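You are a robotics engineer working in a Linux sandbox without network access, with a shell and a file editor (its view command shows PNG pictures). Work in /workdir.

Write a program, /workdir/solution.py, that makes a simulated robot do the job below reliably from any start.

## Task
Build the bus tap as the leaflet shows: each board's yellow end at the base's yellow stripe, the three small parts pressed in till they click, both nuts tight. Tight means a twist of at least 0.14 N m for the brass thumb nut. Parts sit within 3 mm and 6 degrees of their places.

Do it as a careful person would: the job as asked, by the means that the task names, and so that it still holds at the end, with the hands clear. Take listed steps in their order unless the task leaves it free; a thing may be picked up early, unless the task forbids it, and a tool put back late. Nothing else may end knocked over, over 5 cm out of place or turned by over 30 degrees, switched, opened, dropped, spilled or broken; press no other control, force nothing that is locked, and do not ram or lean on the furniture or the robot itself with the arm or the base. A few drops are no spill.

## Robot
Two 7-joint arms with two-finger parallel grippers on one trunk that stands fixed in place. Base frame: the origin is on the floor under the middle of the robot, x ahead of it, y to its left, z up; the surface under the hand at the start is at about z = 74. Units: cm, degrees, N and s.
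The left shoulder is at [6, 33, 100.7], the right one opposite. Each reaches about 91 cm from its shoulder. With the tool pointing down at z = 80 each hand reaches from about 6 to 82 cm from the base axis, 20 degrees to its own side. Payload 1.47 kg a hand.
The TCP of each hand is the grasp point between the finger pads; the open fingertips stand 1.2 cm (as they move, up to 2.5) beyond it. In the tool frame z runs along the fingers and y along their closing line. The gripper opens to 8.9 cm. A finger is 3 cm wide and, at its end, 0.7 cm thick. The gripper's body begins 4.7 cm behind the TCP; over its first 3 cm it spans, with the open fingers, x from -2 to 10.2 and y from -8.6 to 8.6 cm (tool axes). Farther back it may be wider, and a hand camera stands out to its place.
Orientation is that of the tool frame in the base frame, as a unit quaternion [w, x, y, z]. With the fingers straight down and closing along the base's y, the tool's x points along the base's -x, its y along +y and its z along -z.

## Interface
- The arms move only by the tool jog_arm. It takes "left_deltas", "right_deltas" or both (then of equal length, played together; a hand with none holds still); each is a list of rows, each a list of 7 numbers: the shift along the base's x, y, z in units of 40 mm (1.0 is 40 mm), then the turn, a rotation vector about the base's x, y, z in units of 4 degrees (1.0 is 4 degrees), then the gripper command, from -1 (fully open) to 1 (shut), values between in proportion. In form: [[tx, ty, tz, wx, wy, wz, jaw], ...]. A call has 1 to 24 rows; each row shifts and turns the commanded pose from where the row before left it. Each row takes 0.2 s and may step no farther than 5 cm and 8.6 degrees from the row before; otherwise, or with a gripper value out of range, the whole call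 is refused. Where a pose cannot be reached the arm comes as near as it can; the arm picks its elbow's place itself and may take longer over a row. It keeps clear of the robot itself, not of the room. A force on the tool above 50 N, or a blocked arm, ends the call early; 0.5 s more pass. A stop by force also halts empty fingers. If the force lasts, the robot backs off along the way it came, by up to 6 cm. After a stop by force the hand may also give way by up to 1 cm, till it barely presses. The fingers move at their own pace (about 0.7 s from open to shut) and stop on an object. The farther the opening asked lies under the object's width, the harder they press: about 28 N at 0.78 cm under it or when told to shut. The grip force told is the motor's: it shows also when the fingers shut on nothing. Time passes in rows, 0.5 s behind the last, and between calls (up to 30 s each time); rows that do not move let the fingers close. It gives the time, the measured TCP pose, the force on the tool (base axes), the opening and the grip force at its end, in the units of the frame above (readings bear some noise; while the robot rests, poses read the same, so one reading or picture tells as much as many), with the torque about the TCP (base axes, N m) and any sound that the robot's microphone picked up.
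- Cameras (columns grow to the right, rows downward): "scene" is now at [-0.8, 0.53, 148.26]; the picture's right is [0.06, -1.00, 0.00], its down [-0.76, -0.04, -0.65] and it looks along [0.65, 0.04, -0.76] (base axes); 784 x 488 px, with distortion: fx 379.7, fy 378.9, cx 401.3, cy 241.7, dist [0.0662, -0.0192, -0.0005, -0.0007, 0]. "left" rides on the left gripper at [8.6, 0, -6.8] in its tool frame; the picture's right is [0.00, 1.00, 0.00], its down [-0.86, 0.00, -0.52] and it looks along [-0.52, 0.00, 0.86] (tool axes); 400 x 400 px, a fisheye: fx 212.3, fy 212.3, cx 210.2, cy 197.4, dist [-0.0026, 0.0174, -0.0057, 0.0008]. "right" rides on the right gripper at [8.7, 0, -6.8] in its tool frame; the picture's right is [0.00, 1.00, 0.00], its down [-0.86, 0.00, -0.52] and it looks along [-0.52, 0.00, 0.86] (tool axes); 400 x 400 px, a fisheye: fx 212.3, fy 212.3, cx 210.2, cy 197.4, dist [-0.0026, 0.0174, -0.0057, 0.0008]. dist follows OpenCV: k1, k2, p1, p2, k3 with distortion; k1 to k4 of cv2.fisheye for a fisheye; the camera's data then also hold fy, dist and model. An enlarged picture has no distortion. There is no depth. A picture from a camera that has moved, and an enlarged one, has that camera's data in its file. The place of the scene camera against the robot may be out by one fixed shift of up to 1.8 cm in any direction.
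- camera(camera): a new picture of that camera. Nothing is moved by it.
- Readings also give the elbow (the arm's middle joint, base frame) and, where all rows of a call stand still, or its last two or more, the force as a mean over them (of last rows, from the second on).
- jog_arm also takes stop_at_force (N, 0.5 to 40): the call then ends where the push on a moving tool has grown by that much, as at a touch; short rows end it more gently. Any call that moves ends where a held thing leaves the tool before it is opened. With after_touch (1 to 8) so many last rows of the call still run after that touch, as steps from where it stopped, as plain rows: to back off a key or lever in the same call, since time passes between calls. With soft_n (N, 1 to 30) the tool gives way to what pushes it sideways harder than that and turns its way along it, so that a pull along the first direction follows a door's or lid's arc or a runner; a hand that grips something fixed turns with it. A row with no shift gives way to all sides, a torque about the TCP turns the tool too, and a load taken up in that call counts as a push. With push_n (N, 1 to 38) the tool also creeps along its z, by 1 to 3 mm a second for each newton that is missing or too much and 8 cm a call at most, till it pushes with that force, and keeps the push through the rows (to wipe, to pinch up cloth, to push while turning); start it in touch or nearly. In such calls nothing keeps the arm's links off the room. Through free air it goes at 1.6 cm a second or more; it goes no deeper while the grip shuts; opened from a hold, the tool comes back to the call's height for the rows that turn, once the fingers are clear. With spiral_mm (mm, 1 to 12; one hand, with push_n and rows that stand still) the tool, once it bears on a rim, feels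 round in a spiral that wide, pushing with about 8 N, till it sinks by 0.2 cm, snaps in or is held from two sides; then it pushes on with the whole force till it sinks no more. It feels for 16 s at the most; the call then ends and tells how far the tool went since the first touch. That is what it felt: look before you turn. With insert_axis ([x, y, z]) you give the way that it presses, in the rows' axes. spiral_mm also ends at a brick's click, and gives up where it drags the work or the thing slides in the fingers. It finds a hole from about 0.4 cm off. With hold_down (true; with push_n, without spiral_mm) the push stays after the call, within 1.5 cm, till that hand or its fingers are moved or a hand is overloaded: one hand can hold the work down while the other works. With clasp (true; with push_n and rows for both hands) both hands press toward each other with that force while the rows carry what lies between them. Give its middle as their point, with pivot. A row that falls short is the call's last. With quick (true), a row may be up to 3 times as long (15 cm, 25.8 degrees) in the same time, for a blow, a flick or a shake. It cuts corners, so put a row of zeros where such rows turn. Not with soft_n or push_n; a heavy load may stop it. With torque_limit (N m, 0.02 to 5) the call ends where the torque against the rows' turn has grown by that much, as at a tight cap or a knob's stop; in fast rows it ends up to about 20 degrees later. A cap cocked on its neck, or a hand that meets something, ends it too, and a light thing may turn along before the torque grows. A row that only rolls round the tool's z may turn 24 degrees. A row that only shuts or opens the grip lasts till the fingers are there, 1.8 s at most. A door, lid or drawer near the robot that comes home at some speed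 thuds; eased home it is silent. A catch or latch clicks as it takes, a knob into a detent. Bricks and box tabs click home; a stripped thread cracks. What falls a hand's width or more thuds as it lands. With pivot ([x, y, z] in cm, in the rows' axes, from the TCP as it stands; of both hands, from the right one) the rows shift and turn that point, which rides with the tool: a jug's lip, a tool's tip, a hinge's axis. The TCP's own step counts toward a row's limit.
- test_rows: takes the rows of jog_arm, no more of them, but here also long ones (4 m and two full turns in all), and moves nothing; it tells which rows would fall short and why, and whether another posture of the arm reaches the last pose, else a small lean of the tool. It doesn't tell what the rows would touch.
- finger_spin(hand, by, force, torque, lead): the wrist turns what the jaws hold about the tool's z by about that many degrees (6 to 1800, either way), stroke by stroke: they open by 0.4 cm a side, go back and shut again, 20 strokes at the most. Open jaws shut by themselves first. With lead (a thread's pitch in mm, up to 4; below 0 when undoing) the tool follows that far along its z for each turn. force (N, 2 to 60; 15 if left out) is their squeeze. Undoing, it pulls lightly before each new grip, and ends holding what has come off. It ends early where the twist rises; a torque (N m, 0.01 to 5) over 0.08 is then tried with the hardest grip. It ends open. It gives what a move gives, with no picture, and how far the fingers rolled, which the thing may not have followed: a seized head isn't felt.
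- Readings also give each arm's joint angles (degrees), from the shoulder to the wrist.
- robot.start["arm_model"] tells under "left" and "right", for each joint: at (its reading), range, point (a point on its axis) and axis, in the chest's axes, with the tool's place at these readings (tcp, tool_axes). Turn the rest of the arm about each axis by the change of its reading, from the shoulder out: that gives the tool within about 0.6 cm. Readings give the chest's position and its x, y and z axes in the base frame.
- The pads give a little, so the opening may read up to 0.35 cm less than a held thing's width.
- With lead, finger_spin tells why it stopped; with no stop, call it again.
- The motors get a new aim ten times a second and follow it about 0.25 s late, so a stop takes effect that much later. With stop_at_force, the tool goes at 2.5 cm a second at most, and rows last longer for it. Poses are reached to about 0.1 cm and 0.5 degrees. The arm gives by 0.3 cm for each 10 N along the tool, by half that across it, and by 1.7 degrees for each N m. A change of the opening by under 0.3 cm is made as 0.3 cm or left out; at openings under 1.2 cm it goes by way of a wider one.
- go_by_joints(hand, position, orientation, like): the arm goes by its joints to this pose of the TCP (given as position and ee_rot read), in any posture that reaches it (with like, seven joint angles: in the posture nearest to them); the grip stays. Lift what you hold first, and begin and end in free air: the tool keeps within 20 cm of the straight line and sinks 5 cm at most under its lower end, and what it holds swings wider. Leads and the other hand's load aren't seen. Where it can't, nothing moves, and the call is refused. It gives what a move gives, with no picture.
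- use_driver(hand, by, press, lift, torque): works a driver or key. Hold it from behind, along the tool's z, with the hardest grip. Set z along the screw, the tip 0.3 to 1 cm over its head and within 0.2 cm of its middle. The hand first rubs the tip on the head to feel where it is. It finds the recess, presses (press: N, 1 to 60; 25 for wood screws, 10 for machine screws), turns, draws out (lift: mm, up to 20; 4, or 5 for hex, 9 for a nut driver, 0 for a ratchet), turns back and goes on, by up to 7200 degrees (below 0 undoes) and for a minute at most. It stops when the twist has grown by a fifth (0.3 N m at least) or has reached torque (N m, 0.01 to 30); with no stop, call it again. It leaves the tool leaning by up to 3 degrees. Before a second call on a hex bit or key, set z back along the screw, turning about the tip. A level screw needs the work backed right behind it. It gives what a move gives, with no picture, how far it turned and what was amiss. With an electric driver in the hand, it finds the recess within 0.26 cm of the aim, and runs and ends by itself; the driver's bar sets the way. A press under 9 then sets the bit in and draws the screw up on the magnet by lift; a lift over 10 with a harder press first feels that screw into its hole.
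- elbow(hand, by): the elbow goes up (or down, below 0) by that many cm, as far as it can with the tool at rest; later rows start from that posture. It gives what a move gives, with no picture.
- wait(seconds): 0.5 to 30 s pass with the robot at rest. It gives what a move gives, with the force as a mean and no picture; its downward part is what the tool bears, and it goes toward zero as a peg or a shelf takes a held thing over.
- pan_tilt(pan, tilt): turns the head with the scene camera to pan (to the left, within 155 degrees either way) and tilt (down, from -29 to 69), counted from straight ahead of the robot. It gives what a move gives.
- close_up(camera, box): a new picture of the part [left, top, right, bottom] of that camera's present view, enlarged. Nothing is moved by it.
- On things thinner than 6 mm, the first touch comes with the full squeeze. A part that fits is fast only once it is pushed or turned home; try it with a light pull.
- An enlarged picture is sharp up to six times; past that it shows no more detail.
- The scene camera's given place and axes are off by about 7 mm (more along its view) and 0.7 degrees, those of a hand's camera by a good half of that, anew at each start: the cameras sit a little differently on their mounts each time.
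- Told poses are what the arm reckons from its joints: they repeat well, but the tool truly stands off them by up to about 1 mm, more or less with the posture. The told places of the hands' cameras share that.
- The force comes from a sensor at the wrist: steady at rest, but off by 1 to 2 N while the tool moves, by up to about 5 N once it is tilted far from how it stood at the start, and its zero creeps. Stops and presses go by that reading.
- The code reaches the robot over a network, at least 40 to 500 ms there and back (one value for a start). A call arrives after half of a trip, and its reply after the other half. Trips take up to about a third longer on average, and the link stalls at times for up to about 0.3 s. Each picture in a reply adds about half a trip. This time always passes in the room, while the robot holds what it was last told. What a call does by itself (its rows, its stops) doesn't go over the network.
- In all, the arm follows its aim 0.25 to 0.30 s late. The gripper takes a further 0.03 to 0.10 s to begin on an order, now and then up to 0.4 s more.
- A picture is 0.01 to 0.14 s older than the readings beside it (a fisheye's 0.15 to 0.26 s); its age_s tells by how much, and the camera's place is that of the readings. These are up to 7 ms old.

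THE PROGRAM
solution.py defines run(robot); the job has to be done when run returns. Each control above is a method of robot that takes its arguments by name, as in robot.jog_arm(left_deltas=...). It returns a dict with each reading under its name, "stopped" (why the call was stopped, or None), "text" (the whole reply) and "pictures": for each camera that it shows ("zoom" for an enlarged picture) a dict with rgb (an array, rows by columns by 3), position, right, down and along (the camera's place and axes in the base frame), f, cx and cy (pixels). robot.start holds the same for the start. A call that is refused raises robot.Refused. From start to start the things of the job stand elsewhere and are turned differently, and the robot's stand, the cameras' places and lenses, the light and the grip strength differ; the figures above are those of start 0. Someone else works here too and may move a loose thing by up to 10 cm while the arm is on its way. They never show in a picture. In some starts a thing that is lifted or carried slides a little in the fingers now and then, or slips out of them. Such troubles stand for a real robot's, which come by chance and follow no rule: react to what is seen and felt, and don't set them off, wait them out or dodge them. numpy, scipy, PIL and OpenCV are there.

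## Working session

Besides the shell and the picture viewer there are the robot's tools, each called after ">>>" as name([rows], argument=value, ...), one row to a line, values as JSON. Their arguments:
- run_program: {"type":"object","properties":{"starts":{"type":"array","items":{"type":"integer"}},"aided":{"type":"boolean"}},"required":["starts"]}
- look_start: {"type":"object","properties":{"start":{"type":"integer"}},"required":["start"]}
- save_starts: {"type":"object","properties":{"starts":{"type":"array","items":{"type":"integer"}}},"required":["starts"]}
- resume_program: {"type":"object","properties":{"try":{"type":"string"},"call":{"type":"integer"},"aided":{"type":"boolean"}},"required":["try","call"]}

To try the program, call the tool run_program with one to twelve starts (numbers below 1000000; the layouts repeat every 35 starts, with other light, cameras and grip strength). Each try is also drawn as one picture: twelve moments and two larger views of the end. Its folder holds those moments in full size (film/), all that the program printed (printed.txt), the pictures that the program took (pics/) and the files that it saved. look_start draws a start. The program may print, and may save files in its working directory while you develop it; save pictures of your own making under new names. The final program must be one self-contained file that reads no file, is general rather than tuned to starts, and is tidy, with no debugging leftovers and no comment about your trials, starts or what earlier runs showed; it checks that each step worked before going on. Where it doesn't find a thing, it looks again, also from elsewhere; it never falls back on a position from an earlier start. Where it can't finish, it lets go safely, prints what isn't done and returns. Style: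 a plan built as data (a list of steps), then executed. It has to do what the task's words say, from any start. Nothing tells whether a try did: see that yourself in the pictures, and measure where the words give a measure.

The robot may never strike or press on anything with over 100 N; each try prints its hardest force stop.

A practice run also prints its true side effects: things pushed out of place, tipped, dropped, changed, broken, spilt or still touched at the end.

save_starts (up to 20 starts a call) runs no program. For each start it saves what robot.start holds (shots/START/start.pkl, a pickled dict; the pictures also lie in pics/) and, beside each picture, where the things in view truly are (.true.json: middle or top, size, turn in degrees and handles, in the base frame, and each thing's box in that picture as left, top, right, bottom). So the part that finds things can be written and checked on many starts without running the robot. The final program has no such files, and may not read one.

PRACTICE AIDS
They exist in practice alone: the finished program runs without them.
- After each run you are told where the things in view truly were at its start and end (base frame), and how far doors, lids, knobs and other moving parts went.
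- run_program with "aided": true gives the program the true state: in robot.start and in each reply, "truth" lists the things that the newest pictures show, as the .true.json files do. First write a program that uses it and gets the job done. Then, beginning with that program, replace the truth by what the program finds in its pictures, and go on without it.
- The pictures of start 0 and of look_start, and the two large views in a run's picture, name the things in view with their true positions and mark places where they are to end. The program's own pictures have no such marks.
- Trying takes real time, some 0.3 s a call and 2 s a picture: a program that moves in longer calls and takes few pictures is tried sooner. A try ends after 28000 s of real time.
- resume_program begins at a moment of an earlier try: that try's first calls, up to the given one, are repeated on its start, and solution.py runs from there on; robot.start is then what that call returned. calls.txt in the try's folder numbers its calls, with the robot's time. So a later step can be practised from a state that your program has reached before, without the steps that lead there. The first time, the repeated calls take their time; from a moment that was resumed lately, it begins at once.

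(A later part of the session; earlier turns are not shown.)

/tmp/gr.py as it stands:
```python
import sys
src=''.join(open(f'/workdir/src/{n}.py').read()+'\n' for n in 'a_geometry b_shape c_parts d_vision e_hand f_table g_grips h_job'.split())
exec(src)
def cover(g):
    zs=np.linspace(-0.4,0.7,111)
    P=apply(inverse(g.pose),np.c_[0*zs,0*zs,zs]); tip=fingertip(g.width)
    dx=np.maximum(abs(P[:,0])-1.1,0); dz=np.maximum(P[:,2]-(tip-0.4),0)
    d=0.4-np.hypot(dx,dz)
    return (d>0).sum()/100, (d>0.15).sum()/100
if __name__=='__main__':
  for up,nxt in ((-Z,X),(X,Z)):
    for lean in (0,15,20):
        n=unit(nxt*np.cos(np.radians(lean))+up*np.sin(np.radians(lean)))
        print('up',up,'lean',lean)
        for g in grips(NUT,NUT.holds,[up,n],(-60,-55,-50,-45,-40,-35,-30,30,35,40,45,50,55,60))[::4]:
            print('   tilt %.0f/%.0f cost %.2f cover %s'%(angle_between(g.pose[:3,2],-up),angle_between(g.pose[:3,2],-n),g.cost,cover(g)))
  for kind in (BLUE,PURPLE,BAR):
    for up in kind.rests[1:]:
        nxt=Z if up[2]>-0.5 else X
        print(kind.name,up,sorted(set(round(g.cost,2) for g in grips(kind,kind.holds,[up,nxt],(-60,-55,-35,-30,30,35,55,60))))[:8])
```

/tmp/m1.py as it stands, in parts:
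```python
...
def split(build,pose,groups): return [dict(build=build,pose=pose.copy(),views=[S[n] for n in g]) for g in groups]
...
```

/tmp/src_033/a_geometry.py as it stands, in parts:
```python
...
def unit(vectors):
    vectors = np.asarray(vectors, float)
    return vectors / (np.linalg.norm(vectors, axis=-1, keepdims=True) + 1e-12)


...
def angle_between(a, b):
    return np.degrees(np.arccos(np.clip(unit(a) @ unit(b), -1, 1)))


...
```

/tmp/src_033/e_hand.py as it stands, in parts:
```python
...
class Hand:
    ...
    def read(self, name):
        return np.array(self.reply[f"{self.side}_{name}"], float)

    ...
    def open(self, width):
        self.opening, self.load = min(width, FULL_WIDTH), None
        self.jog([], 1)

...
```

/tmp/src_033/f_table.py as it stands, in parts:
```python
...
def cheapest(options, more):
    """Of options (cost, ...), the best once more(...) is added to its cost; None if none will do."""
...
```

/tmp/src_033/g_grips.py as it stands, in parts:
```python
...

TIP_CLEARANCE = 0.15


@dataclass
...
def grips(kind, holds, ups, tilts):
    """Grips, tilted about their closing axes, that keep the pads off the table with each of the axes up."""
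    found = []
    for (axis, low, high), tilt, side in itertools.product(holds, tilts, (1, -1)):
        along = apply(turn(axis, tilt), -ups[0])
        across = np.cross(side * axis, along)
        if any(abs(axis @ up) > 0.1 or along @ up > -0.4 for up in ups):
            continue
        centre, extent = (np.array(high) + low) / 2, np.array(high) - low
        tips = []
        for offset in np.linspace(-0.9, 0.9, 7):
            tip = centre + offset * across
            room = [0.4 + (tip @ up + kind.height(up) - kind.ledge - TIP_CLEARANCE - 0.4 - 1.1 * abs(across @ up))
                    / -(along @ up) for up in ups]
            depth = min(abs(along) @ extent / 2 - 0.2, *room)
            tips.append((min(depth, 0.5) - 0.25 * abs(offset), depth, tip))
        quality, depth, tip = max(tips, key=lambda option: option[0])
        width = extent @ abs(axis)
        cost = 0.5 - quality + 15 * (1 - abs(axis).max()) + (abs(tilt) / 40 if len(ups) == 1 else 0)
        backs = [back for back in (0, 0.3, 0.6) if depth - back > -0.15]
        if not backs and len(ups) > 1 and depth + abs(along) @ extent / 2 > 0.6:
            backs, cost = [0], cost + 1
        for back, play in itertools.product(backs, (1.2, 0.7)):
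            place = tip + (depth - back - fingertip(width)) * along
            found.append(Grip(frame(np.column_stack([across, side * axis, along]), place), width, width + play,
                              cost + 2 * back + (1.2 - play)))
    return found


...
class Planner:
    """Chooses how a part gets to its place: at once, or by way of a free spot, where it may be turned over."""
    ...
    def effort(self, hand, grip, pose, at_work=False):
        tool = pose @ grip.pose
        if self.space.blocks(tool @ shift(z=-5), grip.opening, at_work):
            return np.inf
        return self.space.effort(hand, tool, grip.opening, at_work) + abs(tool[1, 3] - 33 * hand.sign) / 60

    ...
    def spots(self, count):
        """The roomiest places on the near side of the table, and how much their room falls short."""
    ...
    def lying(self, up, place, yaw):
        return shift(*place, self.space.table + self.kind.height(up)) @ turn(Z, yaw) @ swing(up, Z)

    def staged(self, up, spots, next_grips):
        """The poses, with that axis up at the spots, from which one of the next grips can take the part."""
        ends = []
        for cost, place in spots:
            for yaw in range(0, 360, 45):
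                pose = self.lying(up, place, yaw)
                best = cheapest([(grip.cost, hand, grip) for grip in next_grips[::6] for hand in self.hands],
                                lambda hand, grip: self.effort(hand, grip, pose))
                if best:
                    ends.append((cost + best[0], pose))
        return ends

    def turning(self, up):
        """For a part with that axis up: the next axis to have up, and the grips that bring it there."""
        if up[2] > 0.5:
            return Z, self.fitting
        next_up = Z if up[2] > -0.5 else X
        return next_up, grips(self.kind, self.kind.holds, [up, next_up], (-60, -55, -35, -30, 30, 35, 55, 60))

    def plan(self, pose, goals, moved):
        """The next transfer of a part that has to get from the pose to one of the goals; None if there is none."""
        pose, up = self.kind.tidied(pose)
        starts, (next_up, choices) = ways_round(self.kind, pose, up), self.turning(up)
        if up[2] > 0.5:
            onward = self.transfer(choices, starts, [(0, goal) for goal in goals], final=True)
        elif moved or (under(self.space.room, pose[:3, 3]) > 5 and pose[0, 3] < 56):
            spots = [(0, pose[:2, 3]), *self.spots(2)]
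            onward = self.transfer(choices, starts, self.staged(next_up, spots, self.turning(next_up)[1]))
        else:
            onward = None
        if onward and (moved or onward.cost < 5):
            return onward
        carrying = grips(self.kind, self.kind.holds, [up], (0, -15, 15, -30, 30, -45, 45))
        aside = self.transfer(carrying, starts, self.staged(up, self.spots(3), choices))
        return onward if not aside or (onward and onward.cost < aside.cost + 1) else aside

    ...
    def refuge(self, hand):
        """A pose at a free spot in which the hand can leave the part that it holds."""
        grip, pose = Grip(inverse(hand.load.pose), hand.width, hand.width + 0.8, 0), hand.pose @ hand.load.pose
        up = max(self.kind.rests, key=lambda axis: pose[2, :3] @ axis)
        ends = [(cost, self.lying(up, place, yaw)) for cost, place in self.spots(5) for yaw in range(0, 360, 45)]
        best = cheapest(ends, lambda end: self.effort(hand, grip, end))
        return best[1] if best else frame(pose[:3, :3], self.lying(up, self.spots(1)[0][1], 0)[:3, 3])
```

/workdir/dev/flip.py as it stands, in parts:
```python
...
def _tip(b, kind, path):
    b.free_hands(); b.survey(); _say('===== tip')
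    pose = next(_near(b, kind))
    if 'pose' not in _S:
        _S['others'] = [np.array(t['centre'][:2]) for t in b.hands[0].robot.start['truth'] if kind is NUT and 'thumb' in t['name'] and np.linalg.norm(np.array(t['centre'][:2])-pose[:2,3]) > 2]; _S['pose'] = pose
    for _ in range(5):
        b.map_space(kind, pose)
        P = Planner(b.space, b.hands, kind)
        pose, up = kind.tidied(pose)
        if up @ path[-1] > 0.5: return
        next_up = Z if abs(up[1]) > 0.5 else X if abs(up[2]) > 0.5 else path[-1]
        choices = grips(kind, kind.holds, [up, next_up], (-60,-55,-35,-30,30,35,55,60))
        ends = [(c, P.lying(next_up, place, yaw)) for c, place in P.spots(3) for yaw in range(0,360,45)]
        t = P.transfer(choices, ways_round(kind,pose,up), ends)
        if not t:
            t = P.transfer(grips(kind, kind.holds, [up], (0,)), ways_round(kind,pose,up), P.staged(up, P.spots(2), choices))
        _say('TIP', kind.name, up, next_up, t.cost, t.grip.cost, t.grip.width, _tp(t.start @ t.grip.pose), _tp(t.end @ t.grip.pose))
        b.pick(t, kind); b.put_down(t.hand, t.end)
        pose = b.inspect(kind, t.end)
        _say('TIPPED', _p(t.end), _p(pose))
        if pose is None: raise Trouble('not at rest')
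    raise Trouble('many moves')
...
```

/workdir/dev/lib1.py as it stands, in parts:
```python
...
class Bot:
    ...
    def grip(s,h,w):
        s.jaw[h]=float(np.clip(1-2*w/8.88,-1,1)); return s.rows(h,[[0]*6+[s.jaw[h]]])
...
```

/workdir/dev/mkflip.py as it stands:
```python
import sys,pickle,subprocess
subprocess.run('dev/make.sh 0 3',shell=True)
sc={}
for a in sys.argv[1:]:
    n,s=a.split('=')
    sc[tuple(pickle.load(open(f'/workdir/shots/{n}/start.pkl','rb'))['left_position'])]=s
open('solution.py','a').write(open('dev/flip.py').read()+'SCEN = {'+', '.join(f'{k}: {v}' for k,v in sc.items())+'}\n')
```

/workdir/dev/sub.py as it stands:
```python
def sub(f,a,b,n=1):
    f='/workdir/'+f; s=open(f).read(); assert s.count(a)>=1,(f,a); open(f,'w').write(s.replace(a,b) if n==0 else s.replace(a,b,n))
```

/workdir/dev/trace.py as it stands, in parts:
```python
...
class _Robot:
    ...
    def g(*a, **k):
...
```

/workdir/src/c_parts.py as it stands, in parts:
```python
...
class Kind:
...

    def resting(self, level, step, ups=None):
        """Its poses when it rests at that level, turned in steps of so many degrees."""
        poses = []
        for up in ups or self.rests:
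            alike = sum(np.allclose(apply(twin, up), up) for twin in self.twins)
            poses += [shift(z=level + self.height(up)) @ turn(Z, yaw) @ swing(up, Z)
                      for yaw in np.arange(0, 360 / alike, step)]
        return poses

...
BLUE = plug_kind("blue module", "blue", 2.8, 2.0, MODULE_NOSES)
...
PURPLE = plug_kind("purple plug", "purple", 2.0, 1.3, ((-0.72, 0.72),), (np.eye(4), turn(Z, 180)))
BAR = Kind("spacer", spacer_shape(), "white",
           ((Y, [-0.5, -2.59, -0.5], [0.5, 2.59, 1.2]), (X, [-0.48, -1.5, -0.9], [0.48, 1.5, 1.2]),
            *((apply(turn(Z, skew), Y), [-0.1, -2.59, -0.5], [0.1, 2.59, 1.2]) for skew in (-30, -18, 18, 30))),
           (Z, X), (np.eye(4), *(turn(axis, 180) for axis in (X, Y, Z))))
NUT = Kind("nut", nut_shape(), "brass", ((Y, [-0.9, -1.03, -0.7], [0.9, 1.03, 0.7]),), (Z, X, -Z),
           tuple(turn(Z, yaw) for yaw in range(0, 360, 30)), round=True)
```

```bash
cd /workdir; cat src/d_vision.py
```

```text
# ---------------------------------------------------------------- vision

# hue, how far it may be off, least saturation
HUES = {"red": (1, 14, 0.45), "blue": (221, 12, 0.5), "purple": (272, 26, 0.33),
        "yellow": (44, 10, 0.47), "brass": (43, 12, 0.47), "brown": (29, 11, 0.47),
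        "green": (134, 17, 0.3), "teal": (185, 13, 0.45)}
BINS = 8
PLAUSIBLE, CONVINCING = 0.5, 0.65         # the least merits of a part that is expected, and of one that is sought


def ramp(value, low, high):
    return np.clip((value - low) / (high - low), 0, 1)


def orthonormal(matrix):
    left, _, right = np.linalg.svd(matrix)
    return left @ right


def told_pose(picture):
    axes = np.column_stack([picture["right"], picture["down"], picture["along"]])
    return frame(orthonormal(axes), picture["position"])


def whitened(rgb, white):
    """The picture without the colour cast that this white shows."""
    return np.clip(rgb * (np.mean(white) / np.asarray(white)), 0, 255).astype(np.uint8)


class View:
    """An undistorted picture, with the pose of its camera and what stood in its way."""

    def __init__(self, rgb, focal, centre, told, correction, screen=None, level=None):
        self.rgb, self.focal, self.centre = rgb, focal, np.asarray(centre, float)
        self.told, self.correction, self.screen = told, correction, screen
        self.size = np.array(rgb.shape[1::-1])
        self.smooth = cv2.GaussianBlur(rgb.astype(np.float32), (0, 0), 0.7)
        self.hsv = cv2.cvtColor(self.smooth / 255, cv2.COLOR_RGB2HSV)
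        self.level = level or float(np.percentile(self.hsv[::4, ::4, 2], 70))
        self.tints = {}

    @property
    def pose(self):
        return self.told @ self.correction

    @property
    def eye(self):
        return self.pose[:3, 3]

    def project(self, points):
        local = apply(inverse(self.pose), points)
        return self.centre + self.focal * local[..., :2] / np.maximum(local[..., 2:], 0.1)

    def on_level(self, pixels, z):
        """Where the rays through these pixels meet the height z."""
        flat = (np.asarray(pixels, float) - self.centre) / self.focal
        rays = np.concatenate([flat, np.ones_like(flat[..., :1])], -1) @ self.pose[:3, :3].T
        return self.eye + rays * (z - self.eye[2]) / np.minimum(rays[..., 2:], -0.05)

    def scale(self, point):
        """Pixels per cm at that point."""
        return self.focal / max(apply(inverse(self.pose), point)[2], 1.0)

    def inside(self, pixels, margin=0):
        return ((pixels >= margin) & (pixels <= self.size - 1 - margin)).all(-1)

    def patch(self, point, radius, scale):
        """The part round a point, resampled to that many pixels per cm."""
        factor, half = scale / self.scale(point), int(radius * scale)
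        offset = half - factor * self.project(point)
        rgb = cv2.GaussianBlur(self.rgb, (0, 0), 0.4 / factor) if factor < 0.8 else self.rgb
        rgb = cv2.warpAffine(rgb, np.c_[factor * np.eye(2), offset], (2 * half + 1, 2 * half + 1),
                             borderMode=cv2.BORDER_REPLICATE)
        return View(rgb, self.focal * factor, self.centre * factor + offset, self.told,
                    self.correction, self.screen, self.level)

    def past(self, shape):
        """The same view, knowing that this shape is in the way as well."""
        view = copy.copy(self)
        view.screen = shape if self.screen is None else self.screen + shape
        return view

    def tint(self, colour):
        """For each pixel, from 0 to 1, how well it has that colour."""
        if colour not in self.tints:
            hue, saturation, value = np.moveaxis(self.hsv, -1, 0)
            value = value / self.level
            if colour == "dark":
                match = ramp(value, 0.62, 0.42) * ramp(saturation * value, 0.3, 0.2)
            elif colour == "white":
                match = ramp(saturation, 0.27, 0.18) * ramp(value, 0.7, 0.95)
            elif colour == "gleam":
                match = np.maximum(self.tint("brass"), ramp(abs(hue - 57), 17, 12) * ramp(self.hsv[..., 2], 0.8, 0.88))
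            elif colour == "grey":
                match = ramp(saturation, 0.27, 0.18) * ramp(value, 0.3, 0.45)
            else:
                middle, width, least = HUES[colour]
                match = (ramp(abs((hue - middle + 180) % 360 - 180), 1.3 * width, 0.7 * width)
                         * ramp(saturation, least - 0.05, least + 0.05) * ramp(value, 0.08, 0.16))
            self.tints[colour] = match.astype(np.float32)
        return self.tints[colour]

    def clutter(self):
        """Which pixels show something else than the plain colours of the table and its mats."""
        light = np.log(self.smooth + 8)
        cells = np.clip(np.rint((light[..., ::2] - light[..., 1:2]) / 0.05).astype(int) + 30, 0, 60)
        cells = cells[..., 0] * 61 + cells[..., 1]
        shares = np.bincount(cells.ravel(), minlength=61 * 61).reshape(61, 61) / cells.size
        common = ndimage.maximum_filter(ndimage.gaussian_filter(shares, 0.8), 3) > 0.004
        plain = common.ravel()[cells] & (self.hsv[..., 1] > 0.2) & (self.hsv[..., 2] > 0.3 * self.level)
        return ndimage.binary_opening(~plain, np.ones((3, 3)))

    def silhouette(self, shape, pose, margin):
        """Which pixels a shape covers, grown (or shrunk) by the margin in cm."""
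        mask = np.zeros(self.rgb.shape[:2], np.uint8)
        corners = apply(pose, shape.corners)
        outline = cv2.convexHull(np.rint(self.project(corners)).astype(np.int32))
        cv2.fillConvexPoly(mask, outline, 1)
        cv2.polylines(mask, [outline], True, int(margin >= 0), max(1, int(2 * abs(margin) * self.scale(corners[0]))))
        return mask > 0

    def sample(self, image, pixels):
        pixels = np.atleast_2d(pixels).astype(np.float32)
        grid = pixels if pixels.ndim == 3 else pixels[None]
        values = cv2.remap(image, grid[..., 0], grid[..., 1], cv2.INTER_LINEAR,
                           borderMode=cv2.BORDER_REPLICATE)
        return values if pixels.ndim == 3 else values[0]

    def sees(self, points, pixels, margin=3):
        seen = self.inside(pixels, margin)
        if self.screen is not None and seen.any():
            seen[seen] = ~self.screen.hides(points[seen], self.eye, 0.06)
        return seen

    def outline(self, shape, pose):
        """A shape's visible edge points (its own frame), their pixels and the normals there."""
        points, tangents = shape.outline(apply(inverse(pose), self.eye))
        world = apply(pose, points)
        pixels = self.project(world)
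        along = self.project(apply(pose, points + 0.01 * tangents)) - pixels
        seen = self.sees(world, pixels) & (np.linalg.norm(along, axis=1) > 0.002 * self.scale(pose[:3, 3]))
        return points[seen], pixels[seen], unit(along[seen, ::-1] * [1, -1])

    def spots(self, shape, pose):
        """The pixels, colours and weights of a shape's visible spots; each colour weighs alike."""
        eye, points = apply(inverse(pose), self.eye), shape.spots[:, :3]
        facing = (unit(eye - points) * shape.spots[:, 3:]).sum(1)
        world = apply(pose, points)
        pixels = self.project(world)
        seen = (facing > 0.25) & ~shape.hides(points, eye, -0.04) & self.sees(world, pixels, 0)
        colours, weights = shape.colours[seen], facing[seen] ** 2
        for colour in set(colours):
            weights[colours == colour] /= max(weights[colours == colour].sum(), 2.0)
        return pixels[seen], colours, weights / max(weights.sum(), 1e-6)


class Match:
    """A shape's edge points, each paired with the nearest clear edge in a view."""

    def __init__(self, view, shape, pose, reach):
        self.view = view
        self.points, pixels, self.normals = view.outline(shape, pose)
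        self.offsets = self.weights = np.zeros(len(pixels))
        if len(pixels):
            self.offsets, strength = self.nearest_edges(pixels, reach)
            self.weights = np.minimum(strength / 20, 1)
        self.found = pixels + self.offsets[:, None] * self.normals

    def nearest_edges(self, pixels, reach):
        steps = np.arange(-int(reach) - 2, int(reach) + 2.1)
        lines = pixels[:, None] + steps[:, None] * self.normals[:, None]
        aside = 1.2 * (self.normals[:, ::-1] * [1, -1])[:, None]
        profile = sum(self.view.sample(self.view.smooth, lines + k * aside) for k in (-1, 0, 1)) / 3
        slope = np.linalg.norm(profile[:, 2:] - profile[:, :-2], axis=2) / 2
        before, here, after = slope[:, :-2], slope[:, 1:-1], slope[:, 2:]
        peaks = (here >= before) & (here > after) & (here > 3)
        merit = peaks * np.sqrt(here) * np.exp(-2 * (steps[2:-2] / reach) ** 2)
        best = np.arange(len(pixels)), merit.argmax(1)
        a, b, c = before[best], here[best], after[best]
        offsets = steps[2:-2][best[1]] + 0.5 * (a - c) / np.minimum(a - 2 * b + c, -1e-6)
        return np.where(peaks[best], offsets, reach), b * peaks[best]

    def misses(self, pose):
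        """The pixel errors at a pose, and their slopes for nudges of the part and the camera."""
        view = self.view
        relative = inverse(view.pose) @ pose
        local = apply(relative, self.points)
        flat = local[:, :2] / local[:, 2:]
        errors = ((self.found - view.centre - view.focal * flat) * self.normals).sum(1)
        pull = view.focal / local[:, 2:] * np.c_[self.normals, -(self.normals * flat).sum(1)]
        own = pull @ relative[:3, :3]
        return errors, np.c_[np.cross(self.points, own), own], -np.c_[np.cross(local, pull), pull]


def leeway(pose, place=(9, 9, 9), angle=(60, 60, 60), axes=np.eye(3)):
    """A belief in a pose, within so many cm along and degrees about the given axes."""
    change = np.kron(np.eye(2), axes.T @ pose[:3, :3])
    return pose, change.T @ np.diag(np.r_[np.radians(angle), place] ** -2.0) @ change


def fit(shape, pose, views, belief=None, reach=0.3):
    """Refine a pose, which is right to within the reach (cm), by the edges in the views."""
    expected, firmness = belief or leeway(pose, (1, 1, 1), (20, 20, 20))
    scales = [view.scale(pose[:3, 3]) for view in views]
    for share in (1, 0.7, 0.45, 0.3, 0.15, 0):
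        reaches = [max(2.5, share * reach * scale) for scale in scales]
        matches = [Match(view, shape, pose, pixels) for view, pixels in zip(views, reaches)]
        for softness in (0.6, 0.4, 0.25):
            normal, push = firmness.copy(), -firmness @ as_step(inverse(expected) @ pose)
            for match, pixels in zip(matches, reaches):
                errors, slopes, _ = match.misses(pose)
                weights = 0.5 * match.weights / (1 + (errors / (softness * pixels)) ** 2)
                normal += slopes.T @ (slopes * weights[:, None])
                push += slopes.T @ (errors * weights)
            pose = pose @ nudge(np.linalg.solve(normal, push))
    return pose


def support(shape, pose, views):
    """How well, from 0 to 1, the views bear out a shape's edges and its colours at a pose."""
    edges, colours = [], []
    for view in views:
        slack = max(1.2, shape.rough * view.scale(pose[:3, 3]))
        match = Match(view, shape, pose, 3 * slack)
        pixels, names, weights = view.spots(shape, pose)
        if len(match.points) < 12 or not len(pixels):
            return 0.0, 0.0
        edges.append(np.mean(ramp(match.weights, 0.1, 0.3) / (1 + (match.offsets / slack) ** 4)))
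        colours.append(sum(view.sample(view.tint(name), pixels[names == name]) @ weights[names == name]
                           for name in set(names)))
    return float(np.mean(edges)), float(np.mean(colours))


def best_fit(shape, starts, views, place, angle, reaches=(0.25, 0.6)):
    """Of the fits from these starts, each within that leeway, the one that the views bear out best."""
    poses = [fit(shape, start, views, leeway(start, place, angle), reach) for start in starts for reach in reaches]
    return max(poses, key=lambda pose: support(shape, pose, views)[0])


def edge_maps(view):
    """For each direction, how clear an edge that way lies at or beside each pixel."""
    dx, dy = (cv2.Sobel(view.smooth, cv2.CV_32F, *order) / 8 for order in ((1, 0), (0, 1)))
    xx, xy, yy = (dx * dx).sum(2), (dx * dy).sum(2), (dy * dy).sum(2)
    clear, angle = ramp(np.sqrt(xx + yy), 3, 18), 0.5 * np.arctan2(2 * xy, xx - yy)
    maps = [(clear * np.cos(angle - np.pi * k / BINS) ** 6).astype(np.float32) for k in range(BINS)]
    return [0.5 * (image + cv2.dilate(image, np.ones((3, 3), np.uint8))) for image in maps]


def slide(view, shape, poses, spread):
    """Slide each pose level, by up to the spread, to where it matches best; returns scores and poses."""
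    places, size = np.array(poses)[:, :3, 3], np.linalg.norm(shape.corners, axis=1).max()
    scale, centre = np.clip(24 / size, 5.5, 16), places.mean(0)
    patch = view.patch(centre, 1.25 * (size + np.linalg.norm(places - centre, axis=1).max()) + spread + 1, scale)
    reach, names = int(np.ceil(spread * scale)), sorted(set(shape.colours))
    maps = np.pad(np.stack(edge_maps(patch) + [patch.tint(name) for name in names]),
                  ((0, 0), (reach, reach), (reach, reach)))
    windows = np.lib.stride_tricks.sliding_window_view(maps, (2 * reach + 1,) * 2, (1, 2))
    results = []
    for pose in poses:
        _, pixels, normals = patch.outline(shape, pose)
        dots, colours, weights = patch.spots(shape, pose)
        if len(pixels) < 12 or not len(dots):
            results.append((0.0, pose))
            continue
        stride = 1 + len(pixels) // 120
        pixels, normals = pixels[::stride], normals[::stride]
        bins = np.rint(np.arctan2(normals[:, 1], normals[:, 0]) * BINS / np.pi).astype(int) % BINS
        layers = np.r_[bins, BINS + np.searchsorted(names, colours)]
        columns, rows = np.rint(np.clip(np.vstack([pixels, dots]), 0, patch.size - 1)).astype(int).T
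        weights = np.r_[np.full(len(bins), 0.6 / len(bins)), 0.4 * weights].astype(np.float32)
        score = np.tensordot(weights, windows[layers, rows, columns], 1)
        offset = np.array(np.unravel_index(score.argmax(), score.shape)[::-1]) - reach
        moved = pose.copy()
        moved[:3, 3] = patch.on_level(patch.project(pose[:3, 3]) + offset, pose[2, 3])
        results.append((float(score.max()), moved))
    return results


def search(shape, poses, views, spread):
    """Slide the poses in every view and put them where the views agree; the best come first."""
    results = []
    for pose, slid in zip(poses, zip(*(slide(view, shape, poses, spread) for view in views))):
        scores, places = [score for score, _ in slid], [moved[:3, 3] for _, moved in slid]
        rays = [unit(place - view.eye) for place, view in zip(places, views)]
        across = [np.eye(3) - np.outer(ray, ray) for ray in rays] + [0.01 * np.outer(Z, Z)]
        place = np.linalg.solve(sum(across), sum(a @ p for a, p in zip(across, [*places, pose[:3, 3]])))
        miss = sum(np.linalg.norm(a @ (p - place)) for a, p in zip(across, places))
        results.append((np.mean(scores) - 0.1 * miss, frame(pose[:3, :3], place)))
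    return sorted(results, key=lambda result: -result[0])


def lettering(kind, pose, views):
    """How much better a module's top reads the right way round than the wrong way."""
    rows = np.array([[letter == "#" for letter in row] for row in LETTERING[kind.colour].split()], float)
    rows = np.pad(rows, ((2, 2), (0, 0)))
    down, across = (np.indices(rows.shape) - (np.array(rows.shape)[:, None, None] - 1) / 2) * 0.08
    points = apply(pose, np.dstack([across, -down, np.ones_like(down)]))
    lead = 0.0
    for view in views:
        if unit(view.eye - pose[:3, 3]) @ pose[:3, 2] > 0.3:
            seen = view.sample(view.smooth, view.project(points)).min(2)
            ways = [np.corrcoef(seen.ravel() + 1e-6 * across.ravel(), way.ravel())[0, 1]
                    for way in (rows, rows[::-1, ::-1])]
            lead += ways[0] - ways[1]
    return lead


def merit(kind, pose, views):
    """How convincing, up to about 1, it is that the kind lies at the pose."""
    scores = []
    for view in views:
        seen = fit(kind.shape, pose, [view], leeway(pose, (0.05,) * 3, (0.2,) * 3), 0.12) if len(views) > 1 else pose
        edges, colours = support(kind.shape, seen, [view])
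        reading = lettering(kind, seen, [view]) if kind.colour in LETTERING else 0
        scores.append(0.7 * edges + 0.3 * colours + 0.2 * reading)
    return float(np.mean(scores))


def refit(kind, pose, views, table, reach=0.2):
    """Refine the pose of a loose part; if it lies about level on the table, it is taken to."""
    pose, up = kind.tidied(fit(kind.shape, pose, views, leeway(pose, (1, 1, 0.5), (10, 10, 20)), reach))
    upward = apply(frame(pose[:3, :3]), up)
    if angle_between(upward, Z) < 1 + 12 / kind.size and kind.holds:
        level = turned_in_place(swing(upward, Z), pose)
        if abs(level[2, 3] - table - kind.height(up)) < 0.4:
            level[2, 3] = table + kind.height(up)
        pose = fit(kind.shape, pose, views, leeway(level, (1, 1, 0.1), (0.5, 0.5, 20)), 0.1)
    return pose


def coverage(shape, poses, view):
    """For each of some rival poses, how much of what stands out from the table it accounts for."""
    masks, clutter = np.array([view.silhouette(shape, pose, 0) for pose in poses]), view.clutter()
    return ((masks & clutter).sum((1, 2)) - 0.5 * (masks & ~clutter).sum((1, 2))) / max(masks.any(0).sum(), 1)


def recognise(kind, views, place, table, spread):
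    """The merit and the pose of the kind's best match near a place, however it rests or leans."""
    resting = [shift(*place[:2]) @ pose for pose in kind.resting(table, 10)]
    guesses = []
    for _, pose in search(kind.shape, resting, views, spread):
        if len(guesses) < 4 and all(gap(pose, other)[1] > 25 for other in guesses):
            guesses.append(pose)
    tilts = [turn([*axis, 0], tilt) for tilt in (10, 20, 30) for axis in ring(0, 0, 1, 8)]
    for pose in guesses[:3]:
        leaning = [turned_in_place(tilt, pose) for tilt in tilts]
        guesses.append(search(kind.shape, leaning, views, 0.6 + 0.1 * kind.size)[0][1])
    poses = [refit(kind, pose, views, table, 0.2 + 0.03 * kind.size) for pose in guesses]
    sunk = [table - apply(pose, kind.shape.corners)[:, 2].min() for pose in poses]
    merits = [merit(kind, pose, views) for pose in poses] - 0.4 * ramp(np.array(sunk), 0.4, 1.4)
    best = np.argmax(merits + 0.4 * np.mean([coverage(kind.shape, poses, view) for view in views], 0))
    return merits[best], poses[best]


def camera_correction(sightings, height=None):
    """From where one thing seems to lie in each view: the camera's mounting error, and the true pose."""
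    first = sightings[0][1]

    def errors(values):
        correction, pose = nudge(values[:6]), first @ nudge(values[6:])
        steps = [as_step(inverse(pose) @ view.told @ correction @ inverse(view.pose) @ seen)
                 for view, seen in sightings]
        return np.r_[(steps / np.repeat([0.004, 0.05], 3)).ravel(), values[:3] / 0.012, values[3:6] / [0.4, 0.4, 0.7],
                     0 if height is None else (pose[2, 3] - height) / 0.01]

    values = optimize.least_squares(errors, np.zeros(12), loss="soft_l1", x_scale="jac").x
    return nudge(values[:6]), first @ nudge(values[6:])


def reconciled(kind, sightings):
    """The sightings that convince, each fitted anew from where the others put the thing."""
    kept = []
    for index, (view, seen) in enumerate(sightings):
        correction, pose = camera_correction(sightings[:index] + sightings[index + 1:])
        expected = view.pose @ inverse(view.told @ correction) @ pose
        seen = best_fit(kind.shape, [seen, expected], [view], (2, 2, 2), (5, 5, 10))
        if merit(kind, seen, [view]) > CONVINCING:
            kept.append((view, seen))
    return kept


def held_pose(kind, view, tool, expected, pivot):
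    """The pose of a part between the pads, where it may have slid down or turned; None if it isn't there.

    One view shows well in which direction it lies but not how far off, so that follows from the grip.
    """
    def fitted(drop, angle):
        start = shift(z=-drop) @ turned_in_place(turn(tool[:3, 1], angle), expected, pivot)
        belief = leeway(start, (0.2, 0.05, 0.2), (0.3, 4 if angle else 0.4, 0.7), tool[:3, :3])
        pose = fit(kind.shape, start, [view], belief, 0.2)
        likely = (0.1 if drop else 0.2) if not angle else (0 if gap(pose, expected)[1] > 4 else -1)
        return support(kind.shape, pose, [view])[0] + likely - 0.2 * gap(pose, start)[0], pose

    score, seen = max(itertools.starmap(fitted, itertools.product((-0.3, 0, 0.3, 0.6), (-16, -8, 0, 8, 16))),
                      key=lambda result: result[0])
    if kind.round:
        seen = turned_in_place(swing(expected[:3, 2], seen[:3, 2]), frame(expected[:3, :3], seen[:3, 3]))
    towards = turned_in_place(frame(seen[:3, :3] @ expected[:3, :3].T), expected, pivot)[:3, 3] - view.eye
    ray = unit(seen[:3, 3] - view.eye)
    slid = 2 * max(0, np.linalg.norm(np.cross(towards, ray)) - 0.1)
    weighted = ray / [0.06 ** 2, 0.06 ** 2, 0.06 ** 2 + slid ** 2]
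    return frame(seen[:3, :3], view.eye + ray * (weighted @ towards) / (weighted @ ray)) if score > 0.5 else None
```

```bash
cd /workdir; cp -r src /tmp/src_036; python3 - <<'EOF'
exec(open('/workdir/dev/sub.py').read())
sub('src/g_grips.py','''        backs = [back for back in (0, 0.3, 0.6) if depth - back > -0.15]
        if not backs and len(ups) > 1 and depth + abs(along) @ extent / 2 > 0.6:
            backs, cost = [0], cost + 1
''','''        backs = [back for back in (0, 0.3, 0.6) if depth - back > -0.15]
''')
sub('src/g_grips.py','''TIP_CLEARANCE = 0.15
''','''TIP_CLEARANCE = 0.15
TURNING_TILTS = (-60, -55, -50, -35, -30, 30, 35, 50, 55, 60)
''')
sub('src/g_grips.py','''        """The poses, with that axis up at the spots, from which one of the next grips can take the part."""
        ends = []
        for cost, place in spots:
            for yaw in range(0, 360, 45):
                pose = self.lying(up, place, yaw)
                best = cheapest([(grip.cost, hand, grip) for grip in next_grips[::6] for hand in self.hands],
                                lambda hand, grip: self.effort(hand, grip, pose))
                if best:
                    ends.append((cost + best[0], pose))
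        return ends

    def turning(self, up):
        """For a part with that axis up: the next axis to have up, and the grips that bring it there."""
        if up[2] > 0.5:
            return Z, self.fitting
        next_up = Z if up[2] > -0.5 else X
        return next_up, grips(self.kind, self.kind.holds, [up, next_up], (-60, -55, -35, -30, 30, 35, 55, 60))
''','''        """The poses, with that axis up at the spots, from which the part can be taken further."""
        ends, rest = [], self.kind.settles(up)
        next_grips = self.turning(rest)[1]
        for cost, place in spots:
            for yaw in range(0, 360, 45):
                pose = self.lying(rest, place, yaw)
                best = cheapest([(grip.cost, hand, grip) for grip in next_grips[::6] for hand in self.hands],
                                lambda hand, grip: self.effort(hand, grip, pose))
                if best:
                    ends.append((cost + best[0], self.lying(up, place, yaw)))
        return ends

    def turning(self, up):
        """For a part with that axis up: the axis to have up when it is let go, and the grips that bring it there.

        A small part is let go short of a quarter turn, or the pads would meet the table; it topples the rest.
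        """
        if up[2] > 0.5:
            return Z, self.fitting
        next_up = Z if up[2] > -0.5 else X
        for next_up in (next_up, unit(next_up + np.tan(np.radians(20)) * up)):
            choices = grips(self.kind, self.kind.holds, [up, next_up], TURNING_TILTS)
            if choices:
                break
        return next_up, choices
''')
sub('src/g_grips.py','def staged(self, up, spots, next_grips):','def staged(self, up, spots):')
sub('src/g_grips.py','self.staged(next_up, spots, self.turning(next_up)[1])','self.staged(next_up, spots)')
sub('src/g_grips.py','self.staged(up, self.spots(3), choices)','self.staged(up, self.spots(3))')
sub('src/g_grips.py','up = max(self.kind.rests, key=lambda axis: pose[2, :3] @ axis)','up = self.kind.settles(pose[2, :3])')
sub('src/c_parts.py','''    def resting(self, level, step, ups=None):
        """Its poses when it rests at that level, turned in steps of so many degrees."""
        poses = []
        for up in ups or self.rests:
''','''    def settles(self, up):
        """The axis that points up at rest, if it is let go with this one up."""
        return max(self.rests, key=lambda axis: axis @ up)

    def resting(self, level, step):
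        """Its poses when it rests at that level, turned in steps of so many degrees."""
        poses = []
        for up in self.rests:
''')
sub('dev/flip.py','''        choices = grips(kind, kind.holds, [up, next_up], (-60,-55,-35,-30,30,35,55,60))
''','''        for next_up in (next_up, unit(next_up + (0.2 if up[2] > 0.5 else 0.36) * up)):
            choices = grips(kind, kind.holds, [up, next_up], TURNING_TILTS)
            if choices: break
''')
sub('dev/flip.py','P.staged(up, P.spots(2), choices)','[(c, P.lying(up, place, yaw)) for c, place in P.spots(2) for yaw in (0,45)]')
EOF
grep -n "resting(" src/*.py; cat > /tmp/gr2.py <<'EOF'
exec(open('/tmp/gr.py').read().split("if __name__")[0])
for kind in (BLUE,PURPLE,BAR,NUT):
    P=Planner(None,[],kind)
    for up in kind.rests[1:]:
        n,ch=P.turning(up)
        print(kind.name,up,n.round(2),len(ch),sorted(set((round(float(g.cost),2),round(angle_between(g.pose[:3,2],-up))) for g in ch))[:5], 'sub',[round(angle_between(g.pose[:3,2],-up)) for g in ch[::6]])
EOF
python3 /tmp/gr2.py
```

```text
src/c_parts.py:144:    def resting(self, level, step):
src/d_vision.py:339:    resting = [shift(*place[:2]) @ pose for pose in kind.resting(table, 10)]
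src/f_table.py:102:    resting, found = kind.resting(table, 15 if kind.size > 4 else 30), []
blue module [0. 1. 0.] [0. 0. 1.] 28 [(0.32, 60), (0.36, 35), (0.43, 30), (0.48, 50), (0.48, 55)] sub [30, 35, 55, 55, 60]
blue module [-0. -1. -0.] [0. 0. 1.] 28 [(0.32, 60), (0.36, 35), (0.43, 30), (0.48, 50), (0.48, 55)] sub [60, 60, 55, 50, 30]
blue module [1. 0. 0.] [0. 0. 1.] 48 [(0.07, 30), (0.07, 60), (0.08, 30), (0.08, 60), (0.14, 50)] sub [60, 60, 55, 55, 50, 35, 30, 30]
blue module [-1. -0. -0.] [0. 0. 1.] 48 [(0.07, 30), (0.07, 60), (0.08, 30), (0.08, 60), (0.14, 50)] sub [30, 30, 35, 35, 50, 55, 60, 60]
blue module [-0. -0. -1.] [1. 0. 0.] 16 [(0.54, 60), (0.73, 55), (0.74, 50), (1.04, 60), (1.14, 60)] sub [60, 60, 50]
purple plug [0. 1. 0.] [0. 0. 1.] 16 [(0.57, 60), (0.74, 50), (0.76, 55), (1.07, 60), (1.17, 60)] sub [50, 55, 60]
purple plug [-0. -1. -0.] [0. 0. 1.] 16 [(0.57, 60), (0.74, 50), (0.76, 55), (1.07, 60), (1.17, 60)] sub [60, 60, 50]
purple plug [1. 0. 0.] [0. 0. 1.] 28 [(0.32, 60), (0.36, 35), (0.43, 30), (0.48, 50), (0.48, 55)] sub [60, 60, 55, 50, 30]
purple plug [-1. -0. -0.] [0. 0. 1.] 28 [(0.32, 60), (0.36, 35), (0.43, 30), (0.48, 50), (0.48, 55)] sub [30, 35, 55, 55, 60]
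purple plug [-0. -0. -1.] [ 0.94  0.   -0.34] 32 [(0.46, 50), (0.49, 55), (0.54, 60), (0.6, 30), (0.65, 35)] sub [60, 60, 55, 50, 35, 30]
spacer [1. 0. 0.] [0. 0. 1.] 24 [(0.54, 55), (0.59, 60), (0.6, 30), (0.69, 35), (0.7, 50)] sub [60, 55, 50, 35]
nut [1. 0. 0.] [0.34 0.   0.94] 36 [(0.18, 60), (0.33, 55), (0.38, 50), (0.43, 30), (0.43, 35)] sub [60, 60, 55, 55, 50, 35]
nut [-0. -0. -1.] [ 0.94  0.   -0.34] 32 [(0.35, 50), (0.35, 55), (0.37, 60), (0.49, 30), (0.55, 35)] sub [60, 60, 55, 50, 35, 30]
```

```bash
cd /workdir; python3 - <<'EOF'
exec(open('/workdir/dev/sub.py').read())
sub('src/g_grips.py','''        next_grips = self.turning(rest)[1]
''','''        deepest = {grip.pose[:3, :3].tobytes(): grip for grip in self.turning(rest)[1][::-1]}.values()
''')
sub('src/g_grips.py','for grip in next_grips[::6] for hand','for grip in deepest for hand')
EOF
python3 dev/mkflip.py "32=(NUT,-Z)" "19=(NUT,-Z)" "27=(PURPLE,-Z)" "28=(NUT,-Z)"
```

```text
2079 solution.py
```

>>> run_program(starts=[32,19,27,28], aided=true)

```text
start 32: the program ran to its end; ended at 232 s after 130 calls; force stops 0; side effects: none; picture: runs/037_start32/film.png
truly, at the start (base frame, cm): bus tap base middle [60.8, 5.3, 78.2], turned -89.0 degrees; black interface board middle [63.1, 32.8, 76.1], turned 5.0 degrees; green driver board middle [62.3, 41.6, 76.1], turned 5.0 degrees; brown perfboard middle [48.6, 25.7, 74.9], turned 13.0 degrees; white spacer bar middle [47.3, 12.0, 75.2], turned -110.0 degrees; white spacer bar middle [61.1, -8.8, 75.4], turned -44.0 degrees; white spacer bar middle [44.1, -3.5, 75.2], turned -22.0 degrees; white spacer bar middle [53.9, -12.6, 75.4], turned -7.0 degrees; blue transceiver module middle [68.9, 4.2, 75.2], turned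 -59.0 degrees; red isolator module middle [55.7, -6.7, 75.2], turned 66.0 degrees; purple resistor plug middle [39.0, -1.4, 74.6], turned -24.0 degrees; brass thumb nut middle [65.9, 17.2, 74.9], turned 77.0 degrees; brass thumb nut middle [71.3, 14.3, 74.9], turned 114.0 degrees; teal battery cell middle [58.3, -28.5, 78.1], turned -90.0 degrees; teal battery cell middle [62.3, -28.5, 78.1], turned -90.0 degrees; teal battery cell middle [56.3, -33.3, 78.1], turned -90.0 degrees
truly, at the end (base frame, cm): bus tap base middle [60.8, 5.3, 78.2], turned -89.0 degrees; black interface board middle [63.1, 32.8, 76.1], turned 5.0 degrees; green driver board middle [62.3, 41.6, 76.1], turned 5.0 degrees; brown perfboard middle [48.6, 25.7, 74.9], turned 13.0 degrees; white spacer bar middle [47.3, 12.0, 75.2], turned -110.0 degrees; white spacer bar middle [61.1, -8.8, 75.4], turned -44.0 degrees; white spacer bar middle [44.1, -3.5, 75.2], turned -22.0 degrees; white spacer bar middle [53.9, -12.6, 75.4], turned -7.0 degrees; blue transceiver module middle [68.9, 4.2, 75.2], turned -59.0 degrees; red isolator module middle [55.7, -6.7, 75.2], turned 66.0 degrees; purple resistor plug middle [39.0, -1.4, 74.6], turned -24.0 degrees; brass thumb nut middle [65.9, 17.2, 74.9], turned 77.0 degrees; brass thumb nut middle [45.0, 39.0, 74.7], turned -63.0 degrees; teal battery cell middle [56.3, -33.3, 78.1], turned -90.0 degrees; new gear middle [57.2, 57.1, 74.8], turned -90.0 degrees; teal battery cell middle [60.3, -33.3, 78.1], turned -90.0 degrees
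tipped True
fetched True
calls 130 clock 232.1 real 337

start 19: the program ran to its end; ended at 337 s after 175 calls; force stops 0; side effects: none; picture: runs/037_start19/film.png
truly, at the start (base frame, cm): bus tap base middle [56.9, -14.3, 78.2], turned 178.0 degrees; black interface board middle [66.0, 22.4, 76.1], turned 4.0 degrees; green driver board middle [65.3, 31.1, 76.1], turned 4.0 degrees; brown perfboard middle [65.6, 9.8, 76.3], turned 164.0 degrees; white spacer bar middle [41.3, -18.5, 75.2], turned 73.0 degrees; white spacer bar middle [59.7, -23.6, 75.4], turned 95.0 degrees; white spacer bar middle [61.9, 1.9, 75.4], turned 60.0 degrees; white spacer bar middle [62.4, -28.5, 75.4], turned -52.0 degrees; blue transceiver module middle [50.6, 5.4, 75.2], turned 130.0 degrees; red isolator module middle [70.2, -4.0, 75.2], turned -91.0 degrees; purple resistor plug middle [55.9, 3.2, 74.8], turned -13.0 degrees; brass thumb nut middle [73.2, 7.1, 74.9], turned 40.0 degrees; brass thumb nut middle [73.3, 1.9, 74.9], turned 99.0 degrees; board rest middle [66.3, 22.4, 74.9], turned -86.0 degrees; teal battery cell middle [58.3, -38.5, 78.1], turned -90.0 degrees; teal battery cell middle [56.3, -43.3, 78.1], turned -90.0 degrees
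truly, at the end (base frame, cm): bus tap base middle [56.9, -14.3, 78.2], turned 178.0 degrees; black interface board middle [66.0, 22.4, 76.1], turned 4.0 degrees; green driver board middle [65.3, 31.1, 76.1], turned 4.0 degrees; brown perfboard middle [65.6, 9.8, 76.3], turned 164.0 degrees; white spacer bar middle [41.3, -18.5, 75.2], turned 73.0 degrees; white spacer bar middle [59.7, -23.6, 75.4], turned 95.0 degrees; white spacer bar middle [61.9, 1.9, 75.4], turned 60.0 degrees; white spacer bar middle [62.4, -28.5, 75.4], turned -52.0 degrees; blue transceiver module middle [50.6, 5.4, 75.2], turned 130.0 degrees; red isolator module middle [70.2, -4.0, 75.2], turned -91.0 degrees; purple resistor plug middle [55.9, 3.2, 74.8], turned -13.0 degrees; brass thumb nut middle [50.9, 30.0, 74.9], turned 62.0 degrees; brass thumb nut middle [73.3, 1.9, 74.9], turned 99.0 degrees; teal battery cell middle [56.3, -43.3, 78.1], turned -90.0 degrees; teal battery cell middle [58.3, -38.5, 78.1], turned -90.0 degrees; red knurled nut middle [63.2, 62.1, 85.9], turned -90.0 degrees
tipped True
fetched True
calls 175 clock 337.3 real 493

start 27: the program ran to its end; ended at 457 s after 224 calls; force stops 0; side effects: none; picture: runs/037_start27/film.png
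truly, at the start (base frame, cm): bus tap base middle [51.2, 6.7, 78.2], turned -170.0 degrees; black interface board middle [55.1, 31.7, 76.1], turned -6.0 degrees; green driver board middle [56.0, 40.5, 76.1], turned -6.0 degrees; brown perfboard middle [55.6, 24.1, 76.3], turned 178.0 degrees; white spacer bar middle [38.4, -0.6, 75.2], turned 81.0 degrees; white spacer bar middle [70.1, -21.7, 75.4], turned 72.0 degrees; white spacer bar middle [79.6, -14.0, 75.4], turned 75.0 degrees; white spacer bar middle [43.7, -11.2, 75.2], turned -156.0 degrees; blue transceiver module middle [58.3, -12.7, 75.2], turned -169.0 degrees; red isolator module middle [64.7, 28.3, 75.2], turned 122.0 degrees; purple resistor plug middle [51.8, 16.1, 74.8], turned 5.0 degrees; brass thumb nut middle [63.7, 5.8, 74.9], turned 157.0 degrees; brass thumb nut middle [62.3, 13.5, 74.9], turned 138.0 degrees; teal battery cell middle [53.3, -28.5, 78.1], turned -90.0 degrees; teal battery cell middle [57.3, -28.5, 78.1], turned -90.0 degrees; module stand middle [64.8, -7.6, 74.8], turned -90.0 degrees
truly, at the end (base frame, cm): bus tap base middle [51.2, 6.7, 78.2], turned -170.0 degrees; black interface board middle [55.1, 31.7, 76.1], turned -6.0 degrees; green driver board middle [56.0, 40.5, 76.1], turned -6.0 degrees; brown perfboard middle [55.6, 24.1, 76.3], turned 178.0 degrees; white spacer bar middle [38.4, -0.6, 75.2], turned 81.0 degrees; white spacer bar middle [70.1, -21.7, 75.4], turned 72.0 degrees; white spacer bar middle [79.6, -14.0, 75.4], turned 75.0 degrees; white spacer bar middle [43.7, -11.2, 75.2], turned -156.0 degrees; blue transceiver module middle [58.3, -12.7, 75.2], turned -169.0 degrees; red isolator module middle [64.7, 28.3, 75.2], turned 122.0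 degrees; purple resistor plug middle [36.0, 21.1, 75.0], turned 45.0 degrees; brass thumb nut middle [63.7, 5.8, 74.9], turned 157.0 degrees; brass thumb nut middle [62.3, 13.5, 74.9], turned 138.0 degrees; teal battery cell middle [51.3, -33.3, 78.1], turned -90.0 degrees; new gear middle [52.2, 57.1, 74.8], turned -90.0 degrees; teal battery cell middle [55.3, -33.3, 78.1], turned -90.0 degrees
solution.py:1968: UserWarning: Gimbal lock detected. Setting third angle to zero since it is not possible to uniquely determine all angles.
  action(*arguments)
tipped True
fetched True
calls 224 clock 457.0 real 672

start 28: the program ran to its end; ended at 238 s after 115 calls; force stops 0; side effects: none; picture: runs/037_start28/film.png
truly, at the start (base frame, cm): bus tap base middle [59.8, 4.9, 78.2], turned -90.0 degrees; black interface board middle [60.6, 28.5, 76.1], turned -4.0 degrees; green driver board middle [61.2, 37.3, 76.1], turned -4.0 degrees; brown perfboard middle [57.1, 19.2, 76.3], turned -36.0 degrees; white spacer bar middle [64.7, -18.8, 75.4], turned 6.0 degrees; white spacer bar middle [54.7, -17.3, 75.4], turned 44.0 degrees; white spacer bar middle [62.9, -7.4, 75.4], turned 160.0 degrees; white spacer bar middle [50.2, -21.8, 75.4], turned -90.0 degrees; blue transceiver module middle [48.2, 5.0, 75.0], turned 172.0 degrees; red isolator module middle [73.4, 11.5, 75.2], turned -144.0 degrees; purple resistor plug middle [74.9, -19.2, 74.8], turned -40.0 degrees; brass thumb nut middle [67.8, 11.7, 74.9], turned 38.0 degrees; brass thumb nut middle [72.0, 6.0, 74.9], turned 0.0 degrees; board rest middle [60.9, 28.5, 74.9], turned -94.0 degrees; teal battery cell middle [58.3, -33.5, 78.1], turned -90.0 degrees; teal battery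 cell middle [62.3, -33.5, 78.1], turned -90.0 degrees
truly, at the end (base frame, cm): bus tap base middle [59.8, 4.9, 78.2], turned -90.0 degrees; black interface board middle [60.6, 28.5, 76.1], turned -4.0 degrees; green driver board middle [61.2, 37.3, 76.1], turned -4.0 degrees; brown perfboard middle [57.1, 19.2, 76.3], turned -36.0 degrees; white spacer bar middle [64.7, -18.8, 75.4], turned 6.0 degrees; white spacer bar middle [54.7, -17.3, 75.4], turned 44.0 degrees; white spacer bar middle [62.9, -7.4, 75.4], turned 160.0 degrees; white spacer bar middle [50.2, -21.8, 75.4], turned -90.0 degrees; blue transceiver module middle [48.2, 5.0, 75.0], turned 172.0 degrees; red isolator module middle [73.4, 11.5, 75.2], turned -144.0 degrees; purple resistor plug middle [74.9, -19.2, 74.8], turned -40.0 degrees; brass thumb nut middle [67.8, 11.7, 74.9], turned 38.0 degrees; brass thumb nut middle [48.0, 27.9, 75.0], turned 34.0 degrees; board rest middle [60.9, 28.5, 74.9], turned -94.0 degrees; new gear middle [57.2, 52.1, 74.8], turned -90.0 degrees; teal battery cell middle [56.3, -38.3, 78.1], turned -90.0 degrees
tipped True
fetched True
CRASH , **k)
             ~^^^^^^^^^
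  File "solution.py", line 1022, in follow
    stopped = self.jog(poses, 2)
  File "solution.py", line 999, in jog
    stopped = self.order("jog_arm", **{f"{self.side}_deltas": rows[first:first + 24]}, **options)
  File "solution.py", line 986, in order
    raise Trouble(f"the {name} slipped out of the fingers")
<run_path>.Trouble: the nut slipped out of the fingers

calls 115 clock 237.6 real 333
```

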